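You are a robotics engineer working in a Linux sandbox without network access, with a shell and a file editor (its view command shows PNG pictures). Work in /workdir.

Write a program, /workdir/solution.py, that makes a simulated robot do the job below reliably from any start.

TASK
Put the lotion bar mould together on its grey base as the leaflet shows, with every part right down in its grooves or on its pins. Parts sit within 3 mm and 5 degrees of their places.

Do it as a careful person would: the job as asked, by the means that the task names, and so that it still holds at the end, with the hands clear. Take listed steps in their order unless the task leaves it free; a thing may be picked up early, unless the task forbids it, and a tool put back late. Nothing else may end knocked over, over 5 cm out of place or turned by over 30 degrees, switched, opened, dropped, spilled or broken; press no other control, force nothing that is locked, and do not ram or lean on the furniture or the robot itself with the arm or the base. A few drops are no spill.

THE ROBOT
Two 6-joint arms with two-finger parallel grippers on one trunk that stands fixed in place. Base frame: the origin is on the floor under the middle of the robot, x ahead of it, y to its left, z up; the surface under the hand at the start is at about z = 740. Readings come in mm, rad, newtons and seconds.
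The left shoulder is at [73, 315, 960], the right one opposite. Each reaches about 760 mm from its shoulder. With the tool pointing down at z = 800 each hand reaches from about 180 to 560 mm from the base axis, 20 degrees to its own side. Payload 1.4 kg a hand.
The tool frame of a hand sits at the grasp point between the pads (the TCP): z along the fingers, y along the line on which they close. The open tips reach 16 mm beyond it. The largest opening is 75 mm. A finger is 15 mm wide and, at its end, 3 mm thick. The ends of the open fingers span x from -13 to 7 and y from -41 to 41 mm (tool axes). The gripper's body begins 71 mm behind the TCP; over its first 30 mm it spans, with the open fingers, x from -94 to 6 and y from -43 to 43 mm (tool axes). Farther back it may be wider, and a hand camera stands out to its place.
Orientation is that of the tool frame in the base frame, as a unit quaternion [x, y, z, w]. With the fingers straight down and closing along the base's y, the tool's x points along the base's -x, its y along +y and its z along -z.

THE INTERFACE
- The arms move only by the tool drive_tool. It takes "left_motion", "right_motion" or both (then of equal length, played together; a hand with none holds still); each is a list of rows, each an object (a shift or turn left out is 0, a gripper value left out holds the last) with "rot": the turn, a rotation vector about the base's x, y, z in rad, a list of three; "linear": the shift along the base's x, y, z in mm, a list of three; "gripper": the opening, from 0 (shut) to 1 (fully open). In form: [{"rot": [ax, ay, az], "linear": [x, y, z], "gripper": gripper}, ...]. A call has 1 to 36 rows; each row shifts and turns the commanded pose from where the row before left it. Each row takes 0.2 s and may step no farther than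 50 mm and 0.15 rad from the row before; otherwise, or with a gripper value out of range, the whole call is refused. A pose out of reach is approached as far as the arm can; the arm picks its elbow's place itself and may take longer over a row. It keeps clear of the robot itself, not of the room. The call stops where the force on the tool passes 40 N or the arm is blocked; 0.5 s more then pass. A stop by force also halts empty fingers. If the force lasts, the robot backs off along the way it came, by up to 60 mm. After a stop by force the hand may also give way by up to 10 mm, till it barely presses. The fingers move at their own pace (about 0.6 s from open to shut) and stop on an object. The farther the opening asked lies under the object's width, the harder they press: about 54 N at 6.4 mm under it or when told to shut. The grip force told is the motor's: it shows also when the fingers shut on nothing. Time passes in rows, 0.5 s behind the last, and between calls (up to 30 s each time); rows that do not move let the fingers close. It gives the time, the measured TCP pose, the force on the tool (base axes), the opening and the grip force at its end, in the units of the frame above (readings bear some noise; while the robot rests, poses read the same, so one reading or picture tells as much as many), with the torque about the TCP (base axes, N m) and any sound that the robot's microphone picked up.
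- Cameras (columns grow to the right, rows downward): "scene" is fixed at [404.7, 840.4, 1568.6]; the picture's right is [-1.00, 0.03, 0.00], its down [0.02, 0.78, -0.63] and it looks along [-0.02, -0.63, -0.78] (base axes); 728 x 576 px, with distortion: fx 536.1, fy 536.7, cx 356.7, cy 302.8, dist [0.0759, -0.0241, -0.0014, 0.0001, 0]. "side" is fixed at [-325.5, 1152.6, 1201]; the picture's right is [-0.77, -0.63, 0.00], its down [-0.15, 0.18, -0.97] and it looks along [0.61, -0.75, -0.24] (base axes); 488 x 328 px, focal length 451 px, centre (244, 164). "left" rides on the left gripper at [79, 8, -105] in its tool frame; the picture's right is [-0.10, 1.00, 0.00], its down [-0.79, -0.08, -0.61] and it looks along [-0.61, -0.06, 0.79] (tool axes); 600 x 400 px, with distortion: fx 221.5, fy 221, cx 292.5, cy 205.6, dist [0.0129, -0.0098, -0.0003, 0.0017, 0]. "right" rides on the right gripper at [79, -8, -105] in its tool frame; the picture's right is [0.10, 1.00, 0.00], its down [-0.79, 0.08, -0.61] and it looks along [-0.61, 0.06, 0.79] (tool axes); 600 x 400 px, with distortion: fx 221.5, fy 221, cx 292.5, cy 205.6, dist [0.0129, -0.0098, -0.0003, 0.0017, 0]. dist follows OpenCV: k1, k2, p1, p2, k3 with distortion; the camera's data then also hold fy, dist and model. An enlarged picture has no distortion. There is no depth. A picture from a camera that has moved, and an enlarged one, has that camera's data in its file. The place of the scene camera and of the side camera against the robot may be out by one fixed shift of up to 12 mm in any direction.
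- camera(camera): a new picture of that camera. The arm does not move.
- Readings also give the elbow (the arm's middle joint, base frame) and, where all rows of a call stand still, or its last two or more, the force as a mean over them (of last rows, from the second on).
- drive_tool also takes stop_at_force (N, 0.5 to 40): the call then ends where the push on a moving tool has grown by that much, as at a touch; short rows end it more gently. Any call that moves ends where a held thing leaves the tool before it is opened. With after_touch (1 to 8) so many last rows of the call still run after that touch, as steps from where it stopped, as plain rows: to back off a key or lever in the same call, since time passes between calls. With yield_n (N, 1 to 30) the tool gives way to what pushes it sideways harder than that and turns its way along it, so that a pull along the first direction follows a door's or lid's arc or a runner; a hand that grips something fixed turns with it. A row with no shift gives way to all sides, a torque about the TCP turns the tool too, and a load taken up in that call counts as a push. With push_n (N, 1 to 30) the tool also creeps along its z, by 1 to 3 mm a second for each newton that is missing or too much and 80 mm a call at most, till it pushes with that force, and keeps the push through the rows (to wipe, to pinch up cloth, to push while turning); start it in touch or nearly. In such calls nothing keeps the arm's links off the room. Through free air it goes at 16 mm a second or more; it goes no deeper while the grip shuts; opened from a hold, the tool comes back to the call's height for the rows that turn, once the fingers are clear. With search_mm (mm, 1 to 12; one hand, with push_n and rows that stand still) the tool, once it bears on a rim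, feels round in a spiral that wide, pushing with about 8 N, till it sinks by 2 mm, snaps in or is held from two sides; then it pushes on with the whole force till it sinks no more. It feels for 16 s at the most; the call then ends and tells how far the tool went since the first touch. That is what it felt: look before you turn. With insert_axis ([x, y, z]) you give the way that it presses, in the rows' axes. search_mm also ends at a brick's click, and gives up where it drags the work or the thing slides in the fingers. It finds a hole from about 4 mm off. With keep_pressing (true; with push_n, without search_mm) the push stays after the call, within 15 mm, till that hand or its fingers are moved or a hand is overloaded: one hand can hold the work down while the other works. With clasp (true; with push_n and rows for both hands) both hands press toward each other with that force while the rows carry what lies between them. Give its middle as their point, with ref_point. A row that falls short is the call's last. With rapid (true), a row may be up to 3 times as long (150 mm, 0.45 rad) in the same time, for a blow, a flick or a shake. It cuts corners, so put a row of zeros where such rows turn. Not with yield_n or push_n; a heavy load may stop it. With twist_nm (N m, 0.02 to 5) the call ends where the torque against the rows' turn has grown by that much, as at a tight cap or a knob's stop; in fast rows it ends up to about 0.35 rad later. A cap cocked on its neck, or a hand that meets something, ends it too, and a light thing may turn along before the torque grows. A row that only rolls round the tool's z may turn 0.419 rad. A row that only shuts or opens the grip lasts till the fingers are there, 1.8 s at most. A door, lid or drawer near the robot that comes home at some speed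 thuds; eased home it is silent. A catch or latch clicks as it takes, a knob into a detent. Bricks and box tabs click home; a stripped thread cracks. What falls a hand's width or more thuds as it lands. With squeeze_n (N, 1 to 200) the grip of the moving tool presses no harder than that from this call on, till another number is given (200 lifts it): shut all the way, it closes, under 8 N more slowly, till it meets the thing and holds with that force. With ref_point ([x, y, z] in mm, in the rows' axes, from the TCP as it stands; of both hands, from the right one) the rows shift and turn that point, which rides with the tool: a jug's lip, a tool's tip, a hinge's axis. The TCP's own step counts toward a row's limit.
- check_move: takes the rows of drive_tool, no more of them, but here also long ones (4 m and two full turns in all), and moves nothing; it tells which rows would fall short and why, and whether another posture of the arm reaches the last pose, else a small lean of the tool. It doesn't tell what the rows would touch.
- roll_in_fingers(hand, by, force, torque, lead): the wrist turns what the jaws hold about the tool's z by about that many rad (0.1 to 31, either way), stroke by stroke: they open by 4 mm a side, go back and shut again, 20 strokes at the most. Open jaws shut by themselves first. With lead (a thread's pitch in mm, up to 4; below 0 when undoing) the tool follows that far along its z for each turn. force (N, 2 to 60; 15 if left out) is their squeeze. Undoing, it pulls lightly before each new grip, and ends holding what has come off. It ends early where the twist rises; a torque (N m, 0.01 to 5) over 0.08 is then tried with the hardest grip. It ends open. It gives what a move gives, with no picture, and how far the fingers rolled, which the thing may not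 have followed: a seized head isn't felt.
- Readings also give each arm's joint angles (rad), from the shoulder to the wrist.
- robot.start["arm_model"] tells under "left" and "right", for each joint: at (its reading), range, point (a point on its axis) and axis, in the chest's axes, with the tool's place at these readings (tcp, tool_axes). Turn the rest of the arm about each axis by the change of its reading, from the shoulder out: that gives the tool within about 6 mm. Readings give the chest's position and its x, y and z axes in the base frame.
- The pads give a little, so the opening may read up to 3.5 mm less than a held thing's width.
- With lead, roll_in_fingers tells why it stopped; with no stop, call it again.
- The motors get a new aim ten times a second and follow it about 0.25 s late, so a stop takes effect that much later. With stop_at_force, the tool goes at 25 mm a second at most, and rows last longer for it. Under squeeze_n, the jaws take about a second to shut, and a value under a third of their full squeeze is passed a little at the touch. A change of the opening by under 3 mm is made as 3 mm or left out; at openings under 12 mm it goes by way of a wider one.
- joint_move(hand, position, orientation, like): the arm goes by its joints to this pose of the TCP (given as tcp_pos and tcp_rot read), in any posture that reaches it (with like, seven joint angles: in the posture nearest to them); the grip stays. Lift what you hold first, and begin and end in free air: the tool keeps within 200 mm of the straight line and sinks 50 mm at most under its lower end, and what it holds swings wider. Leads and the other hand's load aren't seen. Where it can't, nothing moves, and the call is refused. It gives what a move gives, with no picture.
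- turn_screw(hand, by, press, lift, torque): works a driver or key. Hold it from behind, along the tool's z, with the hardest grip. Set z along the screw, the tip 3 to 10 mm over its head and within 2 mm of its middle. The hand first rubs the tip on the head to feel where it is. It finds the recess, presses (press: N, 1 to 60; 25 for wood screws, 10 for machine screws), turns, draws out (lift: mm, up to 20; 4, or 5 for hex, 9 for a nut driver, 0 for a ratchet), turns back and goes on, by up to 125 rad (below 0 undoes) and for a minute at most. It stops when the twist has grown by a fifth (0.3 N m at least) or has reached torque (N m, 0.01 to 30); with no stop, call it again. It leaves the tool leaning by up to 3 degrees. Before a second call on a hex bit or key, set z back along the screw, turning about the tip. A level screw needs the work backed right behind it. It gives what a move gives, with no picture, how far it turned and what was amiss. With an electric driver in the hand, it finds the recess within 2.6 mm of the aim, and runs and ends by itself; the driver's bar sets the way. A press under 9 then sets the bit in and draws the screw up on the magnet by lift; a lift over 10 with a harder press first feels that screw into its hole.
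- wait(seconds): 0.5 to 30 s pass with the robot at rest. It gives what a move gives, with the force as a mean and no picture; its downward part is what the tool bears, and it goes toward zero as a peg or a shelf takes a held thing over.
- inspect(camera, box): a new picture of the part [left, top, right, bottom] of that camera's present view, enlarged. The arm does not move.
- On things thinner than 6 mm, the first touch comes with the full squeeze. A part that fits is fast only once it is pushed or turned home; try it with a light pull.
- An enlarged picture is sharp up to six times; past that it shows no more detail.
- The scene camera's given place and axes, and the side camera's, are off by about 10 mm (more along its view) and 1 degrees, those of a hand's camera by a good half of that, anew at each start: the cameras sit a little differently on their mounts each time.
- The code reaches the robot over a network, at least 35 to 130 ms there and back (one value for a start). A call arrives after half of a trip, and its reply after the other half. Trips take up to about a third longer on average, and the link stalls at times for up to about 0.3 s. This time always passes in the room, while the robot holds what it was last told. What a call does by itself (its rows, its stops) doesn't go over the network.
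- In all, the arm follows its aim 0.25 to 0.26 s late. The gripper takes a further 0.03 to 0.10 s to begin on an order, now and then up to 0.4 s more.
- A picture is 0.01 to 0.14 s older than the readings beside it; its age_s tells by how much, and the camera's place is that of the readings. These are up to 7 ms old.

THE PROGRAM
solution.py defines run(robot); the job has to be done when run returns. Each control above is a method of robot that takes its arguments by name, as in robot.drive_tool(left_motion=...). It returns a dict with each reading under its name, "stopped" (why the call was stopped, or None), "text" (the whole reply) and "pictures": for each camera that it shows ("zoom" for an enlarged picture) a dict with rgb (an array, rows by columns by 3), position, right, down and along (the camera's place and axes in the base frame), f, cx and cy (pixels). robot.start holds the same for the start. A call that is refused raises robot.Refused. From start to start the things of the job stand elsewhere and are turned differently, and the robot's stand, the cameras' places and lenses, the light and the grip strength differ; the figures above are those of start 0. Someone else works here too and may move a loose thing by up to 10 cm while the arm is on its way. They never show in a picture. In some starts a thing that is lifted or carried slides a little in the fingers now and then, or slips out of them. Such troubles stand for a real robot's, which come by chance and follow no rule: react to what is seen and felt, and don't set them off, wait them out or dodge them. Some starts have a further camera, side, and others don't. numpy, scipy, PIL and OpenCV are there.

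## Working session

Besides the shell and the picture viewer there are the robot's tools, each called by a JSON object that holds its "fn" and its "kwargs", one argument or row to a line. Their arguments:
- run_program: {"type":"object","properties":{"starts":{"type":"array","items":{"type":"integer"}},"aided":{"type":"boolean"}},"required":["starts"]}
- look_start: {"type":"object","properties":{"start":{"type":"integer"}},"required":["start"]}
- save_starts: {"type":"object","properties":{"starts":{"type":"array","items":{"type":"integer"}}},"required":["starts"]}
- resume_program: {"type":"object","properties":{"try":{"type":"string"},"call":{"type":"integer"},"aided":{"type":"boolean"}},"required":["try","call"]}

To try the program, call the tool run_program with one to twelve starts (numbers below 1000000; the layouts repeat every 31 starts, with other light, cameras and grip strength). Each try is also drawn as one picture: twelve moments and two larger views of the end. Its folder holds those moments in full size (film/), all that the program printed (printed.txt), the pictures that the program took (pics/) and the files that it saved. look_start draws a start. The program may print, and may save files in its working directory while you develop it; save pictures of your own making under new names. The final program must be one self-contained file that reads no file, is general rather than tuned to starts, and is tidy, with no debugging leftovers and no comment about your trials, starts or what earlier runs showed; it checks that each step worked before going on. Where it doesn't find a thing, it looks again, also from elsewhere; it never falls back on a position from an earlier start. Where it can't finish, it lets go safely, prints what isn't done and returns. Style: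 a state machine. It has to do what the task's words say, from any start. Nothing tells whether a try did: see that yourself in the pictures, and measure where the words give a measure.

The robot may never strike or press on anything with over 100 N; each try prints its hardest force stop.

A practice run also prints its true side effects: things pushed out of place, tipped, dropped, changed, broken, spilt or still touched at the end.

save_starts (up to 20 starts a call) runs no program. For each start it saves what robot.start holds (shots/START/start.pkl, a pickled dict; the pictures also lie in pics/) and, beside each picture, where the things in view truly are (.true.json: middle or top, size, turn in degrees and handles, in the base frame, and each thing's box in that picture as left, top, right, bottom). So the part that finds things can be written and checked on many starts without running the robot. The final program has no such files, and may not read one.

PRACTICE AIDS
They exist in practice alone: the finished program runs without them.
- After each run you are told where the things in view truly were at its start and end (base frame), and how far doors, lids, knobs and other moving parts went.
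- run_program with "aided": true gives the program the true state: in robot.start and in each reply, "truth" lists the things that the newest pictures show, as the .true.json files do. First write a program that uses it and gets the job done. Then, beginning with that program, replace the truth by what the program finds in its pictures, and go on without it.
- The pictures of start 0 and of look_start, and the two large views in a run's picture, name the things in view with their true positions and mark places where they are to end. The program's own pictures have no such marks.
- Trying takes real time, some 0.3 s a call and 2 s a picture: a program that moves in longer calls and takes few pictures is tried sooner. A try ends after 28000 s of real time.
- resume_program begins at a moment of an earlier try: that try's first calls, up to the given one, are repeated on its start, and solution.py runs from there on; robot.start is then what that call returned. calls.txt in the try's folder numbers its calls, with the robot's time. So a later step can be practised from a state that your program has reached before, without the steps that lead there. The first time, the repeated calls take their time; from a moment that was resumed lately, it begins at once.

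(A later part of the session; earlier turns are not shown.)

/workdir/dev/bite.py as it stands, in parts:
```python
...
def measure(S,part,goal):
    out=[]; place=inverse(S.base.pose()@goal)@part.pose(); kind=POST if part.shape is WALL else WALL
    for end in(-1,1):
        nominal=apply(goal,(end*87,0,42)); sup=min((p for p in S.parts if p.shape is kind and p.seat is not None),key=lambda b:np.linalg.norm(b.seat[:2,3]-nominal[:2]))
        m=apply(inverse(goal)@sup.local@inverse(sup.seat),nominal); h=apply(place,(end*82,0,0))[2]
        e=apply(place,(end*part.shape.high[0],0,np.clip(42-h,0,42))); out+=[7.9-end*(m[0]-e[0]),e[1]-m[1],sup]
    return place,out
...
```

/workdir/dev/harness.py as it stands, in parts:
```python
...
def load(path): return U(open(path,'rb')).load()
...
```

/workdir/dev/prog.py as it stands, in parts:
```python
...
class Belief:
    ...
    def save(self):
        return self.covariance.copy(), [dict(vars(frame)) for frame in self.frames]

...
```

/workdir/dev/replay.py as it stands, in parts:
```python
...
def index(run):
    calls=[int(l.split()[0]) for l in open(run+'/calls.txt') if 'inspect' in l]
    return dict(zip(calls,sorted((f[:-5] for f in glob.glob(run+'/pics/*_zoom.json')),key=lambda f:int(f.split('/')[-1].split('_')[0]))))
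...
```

View /workdir/runs/040_start2020/film.png

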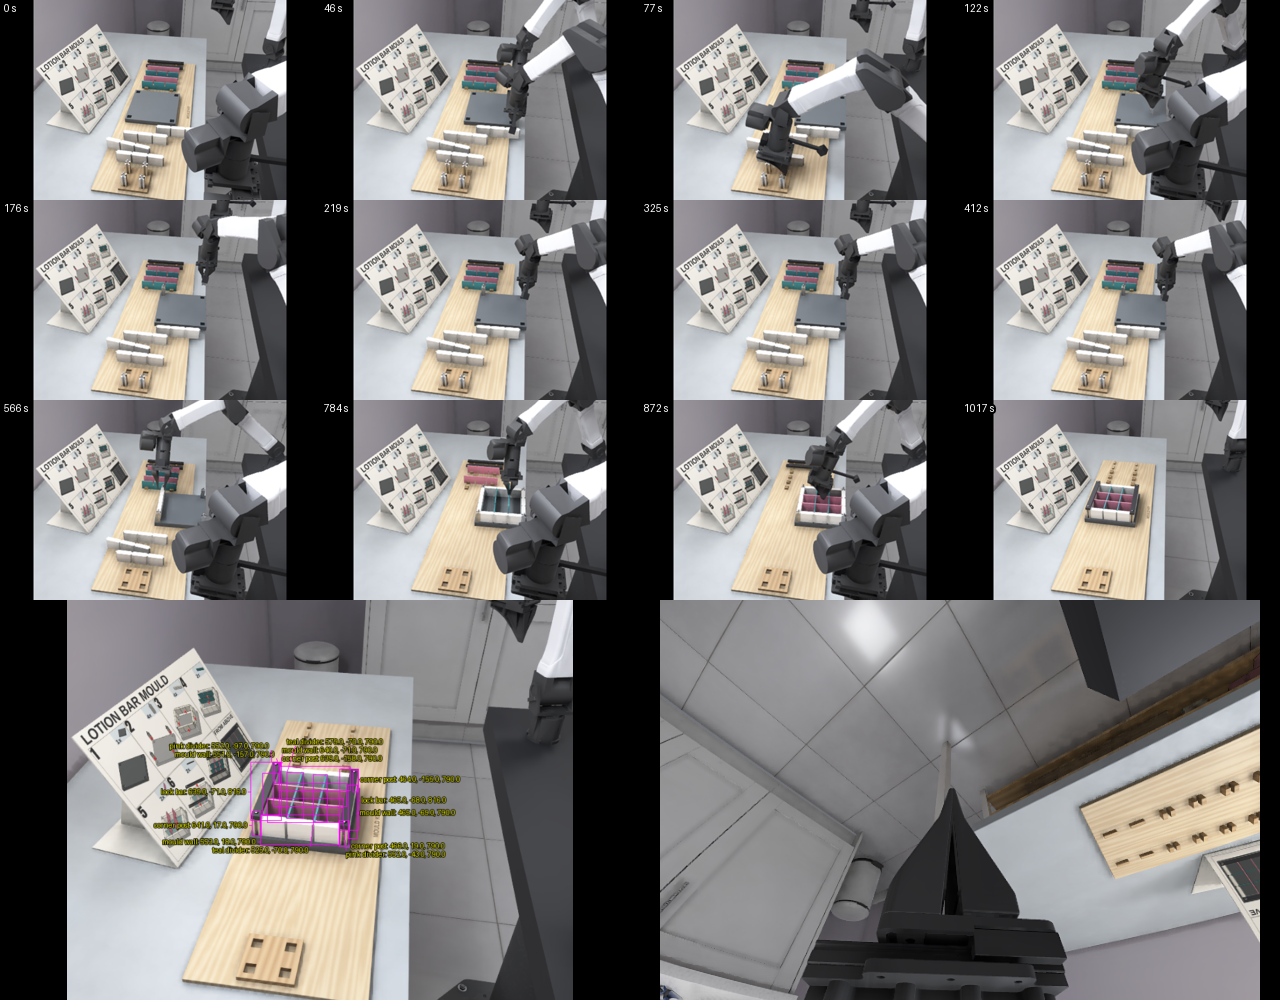

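View /workdir/runs/041_start2029/film.png

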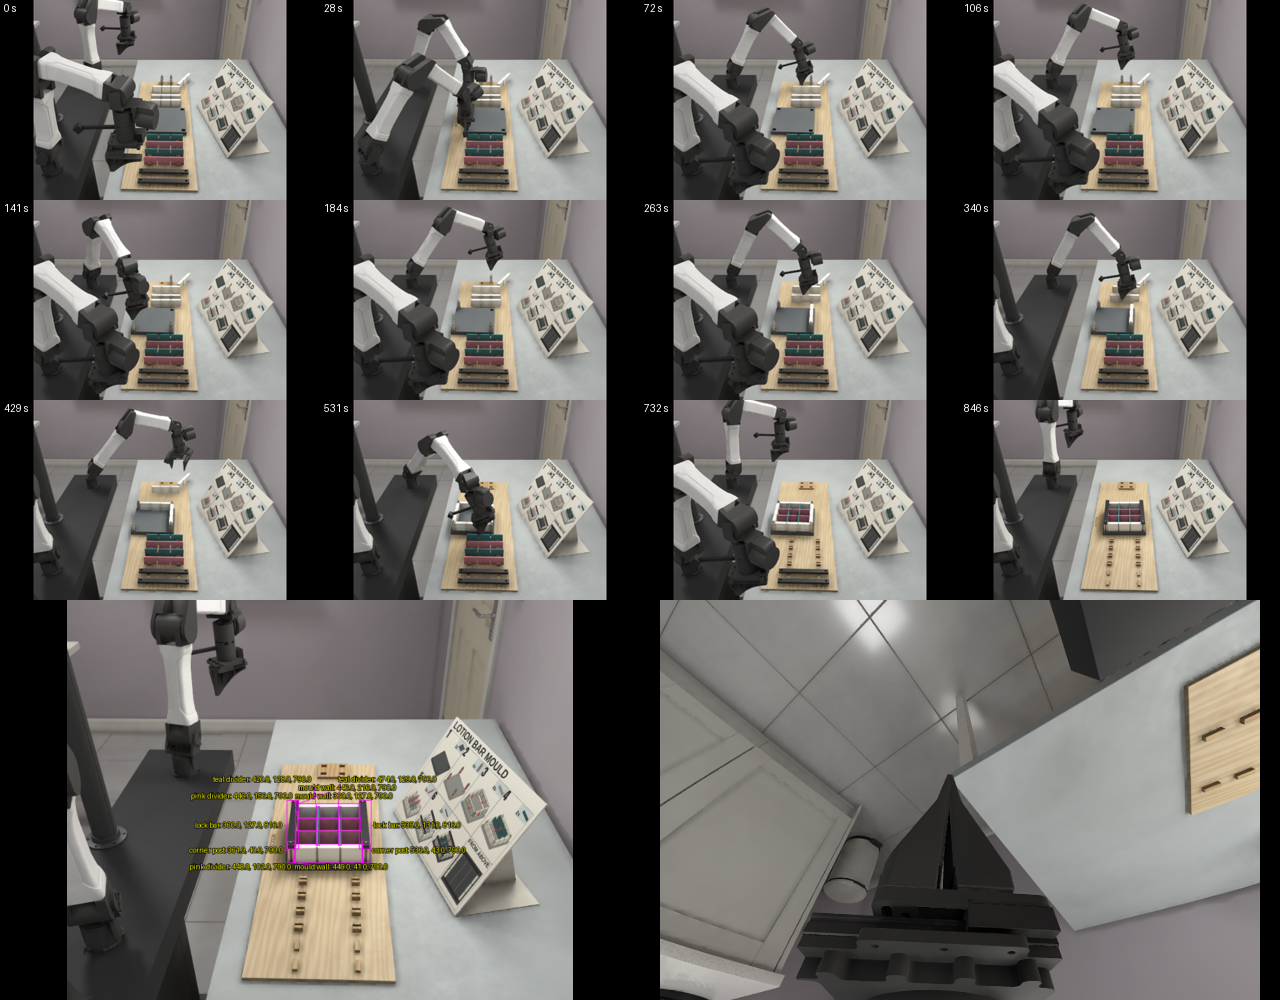

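```bash
cd /workdir; python3 - <<'E'
s=open('/tmp/measure.py').read()
new='''D={2013:((502,-70),"587 16 -91 584 -158 -91 412 19 -91 410 -155 179 411 -68 -91 499 18 -1 585 -71 -91 497 -157 -1 525 -70 89 471 -69 89 499 -43 -1 497 -97 -1 585 -71 89 411 -68 89"),
2014:((502,80),"419 -9 -89 593 -5 -89 590 169 -89 415 166 -89 417 78 -89 502 167 1 506 -7 -179 591 82 -89 531 81 91 477 79 91 503 107 1 504 53 2 592 82 91 417 78 91"),
2015:((452,80),"357 165 -89 534 -7 -89 531 168 -89 360 -9 -89 358 78 -89 447 -8 -179 533 81 -89 444 167 1 473 80 91 419 79 91 445 107 1 446 52 1 533 81 91 358 78 91"),
2016:((502,-20),"412 -106 180 587 -106 -90 413 69 -90 587 68 -91 412 -18 -90 500 69 0 500 -106 0 587 -20 -90 526 -19 90 472 -19 90 500 8 0 499 -46 0 587 -19 90 413 -19 90"),
2017:((552,-20),"639 67 -90 638 -107 -90 465 68 -90 464 -106 180 464 -19 -90 639 -20 90 551 -107 0 552 68 0 524 -20 89 578 -20 89 551 -47 0 552 7 0 639 -19 90 464 -19 90"),
2018:((552,80),"467 -8 -89 641 -4 -89 637 170 -89 463 166 -88 465 79 -89 554 -6 -179 551 168 1 639 83 91 580 82 91 526 81 91 552 108 1 553 54 1 639 83 91 465 79 91"),
2019:((502,80),"409 -9 -89 584 -6 -89 580 169 -89 405 165 -89 497 -8 1 407 78 -89 492 167 1 582 81 -89 522 80 91 468 79 91 494 107 1 495 53 1 582 82 91 407 77 91"),
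2020:((552,-70),"641 17 -91 639 -158 -91 466 19 -90 464 -155 179 553 18 -1 465 -69 89 551 -157 -1 640 -71 -91 525 -70 89 579 -70 89 552 -43 -1 552 -97 0 639 -71 89 465 -68 90"),
2021:((502,30),"589 117 -90 589 -58 -90 415 116 -90 415 -58 -90 501 116 0 415 29 90 502 -58 0 589 29 90 529 29 90 475 29 90 502 56 0 502 2 0 589 29 90 414 29 90"),
2022:((452,130),"356 215 -89 534 44 -89 531 219 -89 360 41 -89 447 43 1 358 128 -89 443 217 1 532 132 -89 472 130 -89 418 129 91 444 157 1 446 103 1 533 132 91 358 128 91"),
2023:((552,-20),"465 -107 180 639 -107 -90 465 68 -90 639 67 -90 552 68 0 464 -19 -90 551 -107 0 639 -19 -90 578 -19 90 524 -19 90 551 -46 0 551 8 0 639 -20 90 464 -19 90"),
2024:((552,-20),"640 67 -90 639 -107 -90 466 68 -90 465 -107 180 552 68 0 466 -20 -90 552 -107 0 640 -20 -90 525 -20 90 579 -20 90 552 -47 0 552 7 0 640 -20 90 465 -19 90"),
2025:((502,30),"586 115 -90 586 -60 -90 411 115 -90 411 -59 -90 411 28 -90 498 115 0 499 -59 0 586 27 -90 525 28 90 471 28 90 498 55 0 499 1 0 586 28 90 411 28 90"),
2026:((502,30),"413 -57 -90 587 -58 -90 588 117 -90 413 117 -90 413 30 -90 500 117 0 500 -57 0 588 30 -90 527 29 90 473 29 90 500 56 0 500 2 0 587 30 90 413 30 90"),
2027:((452,130),"362 41 -89 536 44 -89 533 218 -89 359 215 -89 449 43 1 360 128 -89 446 217 1 534 132 -89 475 130 -89 421 129 91 447 157 1 448 103 1 535 131 91 360 128 91"),
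2028:((502,-170),"412 -256 -92 591 -87 -92 586 -261 -92 417 -82 -92 589 -174 89 414 -169 88 499 -259 178 504 -85 -2 528 -173 89 474 -171 89 502 -145 -2 500 -199 -2 588 -174 89 414 -169 88"),
2029:((452,130),"361 40 -89 536 43 -89 533 218 -89 358 215 -89 360 127 -89 449 41 -179 446 216 1 535 131 -89 474 129 -89 420 128 91 446 156 1 448 102 1 535 131 91 360 127 91"),
2030:((452,130),"359 215 -90 534 42 -90 533 216 -90 360 41 -90 447 41 0 359 128 -90 446 216 0 534 129 -90 474 128 -90 420 128 90 446 155 1 447 101 0 533 129 90 359 128 90"),
2031:((502,30),"589 116 -90 590 -58 -90 415 116 -90 415 -58 -90 415 29 -90 503 116 0 502 -59 0 590 29 -90 529 29 90 475 29 90 502 56 0 502 1 0 589 29 90 416 29 90")}
'''
exec(s[:s.index('D={')]+new+s[s.index('P=['):])
E
grep -n -i "left the tool\|stopped" runs/041_start2029/calls.txt | cut -c1-200 | head; sed -n 1,4p runs/041_start2029/calls.txt | cut -c1-200; grep -h -i -c "thud" runs/04[01]_*/calls.txt runs/039_*/calls.txt | sort | uniq -c; cmp solution.py runs/041_start2029/solution.py && echo "solution.py is the tested file"
```

```text
2013 worst 1.0 mm, 0.1 deg; base 4 mm from its first place, turned -0.9
2014 worst 0.8 mm, 0.9 deg; base 2 mm from its first place, turned 1.1
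2015 worst 0.8 mm, 0.1 deg; base 7 mm from its first place, turned 0.9
2016 worst 1.0 mm, 0.8 deg; base 3 mm from its first place, turned -0.2
2017 worst 1.1 mm, 0.7 deg; base 1 mm from its first place, turned -0.3
2018 worst 1.2 mm, 0.7 deg; base 1 mm from its first place, turned 1.3
2019 worst 1.0 mm, 0.2 deg; base 8 mm from its first place, turned 1.2
2020 worst 1.2 mm, 0.7 deg; base 1 mm from its first place, turned -0.7
2021 worst 1.0 mm, 0.1 deg; base 1 mm from its first place, turned 0.1
2022 worst 0.9 mm, 0.1 deg; base 7 mm from its first place, turned 1.1
2023 worst 1.3 mm, 0.1 deg; base 0 mm from its first place, turned -0.1
2024 worst 1.2 mm, 0.2 deg; base 1 mm from its first place, turned -0.2
2025 worst 0.9 mm, 0.1 deg; base 4 mm from its first place, turned -0.1
2026 worst 0.9 mm, 0.2 deg; base 2 mm from its first place, turned -0.2
2027 worst 1.1 mm, 0.0 deg; base 5 mm from its first place, turned 1.0
2028 worst 0.9 mm, 0.6 deg; base 2 mm from its first place, turned -1.6
2029 worst 1.1 mm, 0.0 deg; base 5 mm from its first place, turned 1.0
2030 worst 0.8 mm, 0.7 deg; base 6 mm from its first place, turned 0.3
2031 worst 1.1 mm, 0.1 deg; base 1 mm from its first place, turned 0.1
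1 0.1 s inspect
2 0.2 s inspect
3 3.9 s drive_tool
4 4.0 s inspect
     31 0
solution.py is the tested file
```

```bash
cd /workdir; python3 - <<'E'
import glob,json
from PIL import Image, ImageDraw
run='runs/041_start2029'
calls=[l.split() for l in open(run+'/calls.txt') if 'inspect' in l]
fs=sorted(glob.glob(run+'/pics/*_zoom.json'),key=lambda f:int(f.split('/')[-1].split('_')[0]))
fixed=[json.load(open(f))['position'][2]>1300 for f in fs]
starts=[i for i in range(1,len(fs)) if fixed[i] and not fixed[i-1]]
print(len(calls),len(fs),[(calls[i][0],calls[i][1]) for i in starts])
pick=[]
for i in starts:
    if 200<float(calls[i][1])<700: pick+=[i-2,i+1,i+10]
m=Image.new('RGB',(3*600,400*((len(pick)+2)//3)))
for k,i in enumerate(pick):
    im=Image.open(fs[i][:-5]+'.png').convert('RGB').resize((600,400)); ImageDraw.Draw(im).text((5,5),calls[i][1]+' s',fill='yellow'); m.paste(im,(k%3*600,k//3*400))
m.save('pics/slips2029.png')
E
```

```text
505 505 [('4', '4.0'), ('272', '276.6'), ('351', '385.6'), ('765', '844.9')]
```

View /workdir/pics/slips2029.png

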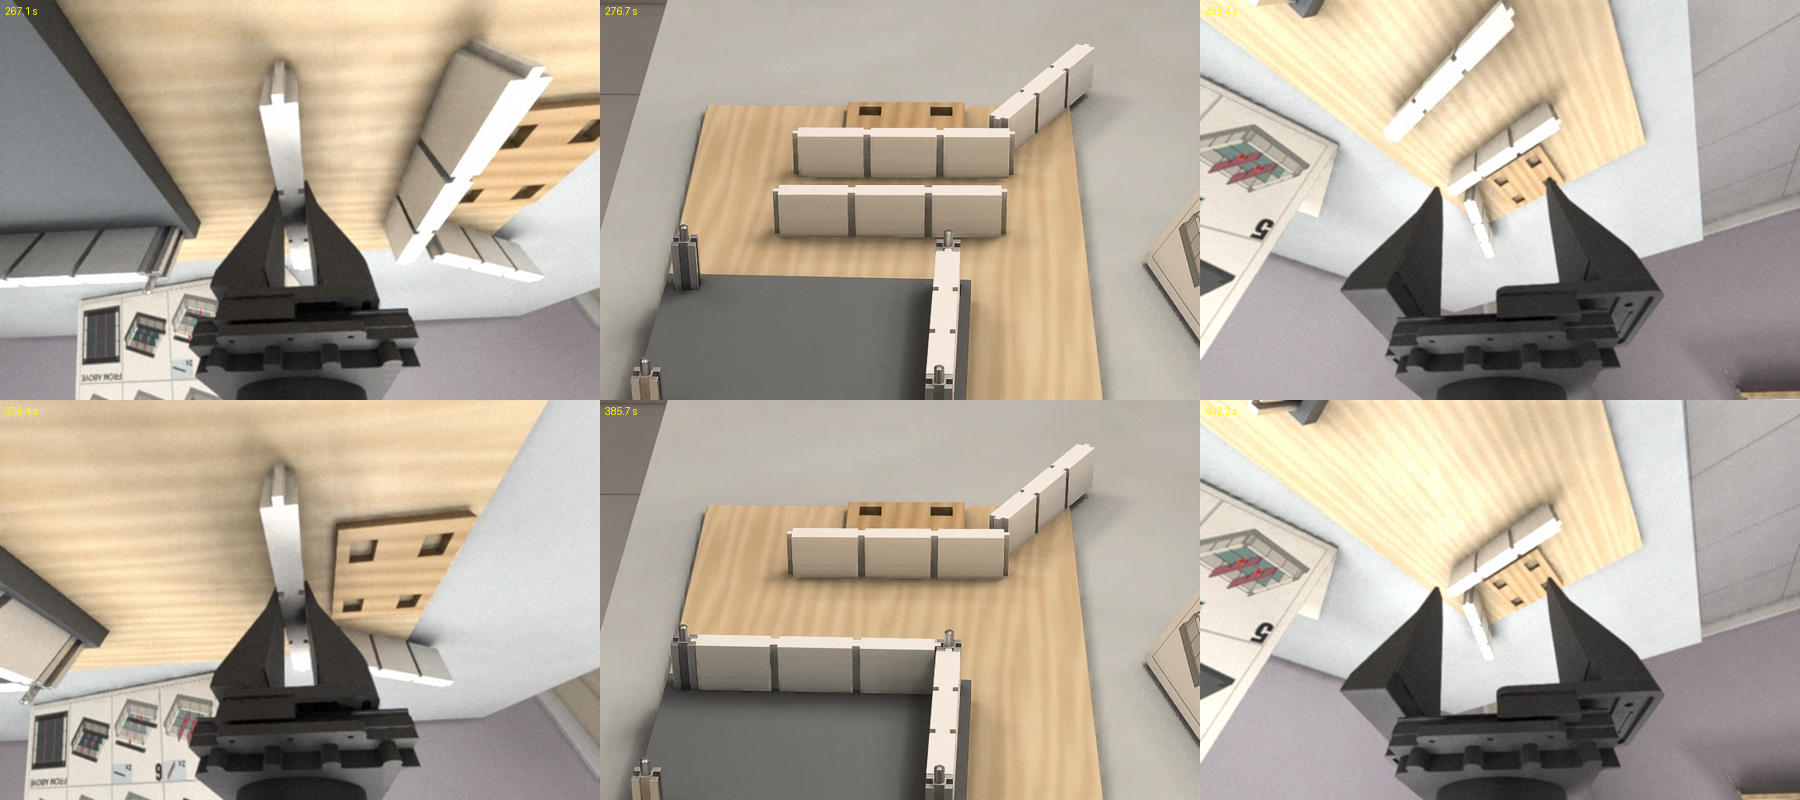

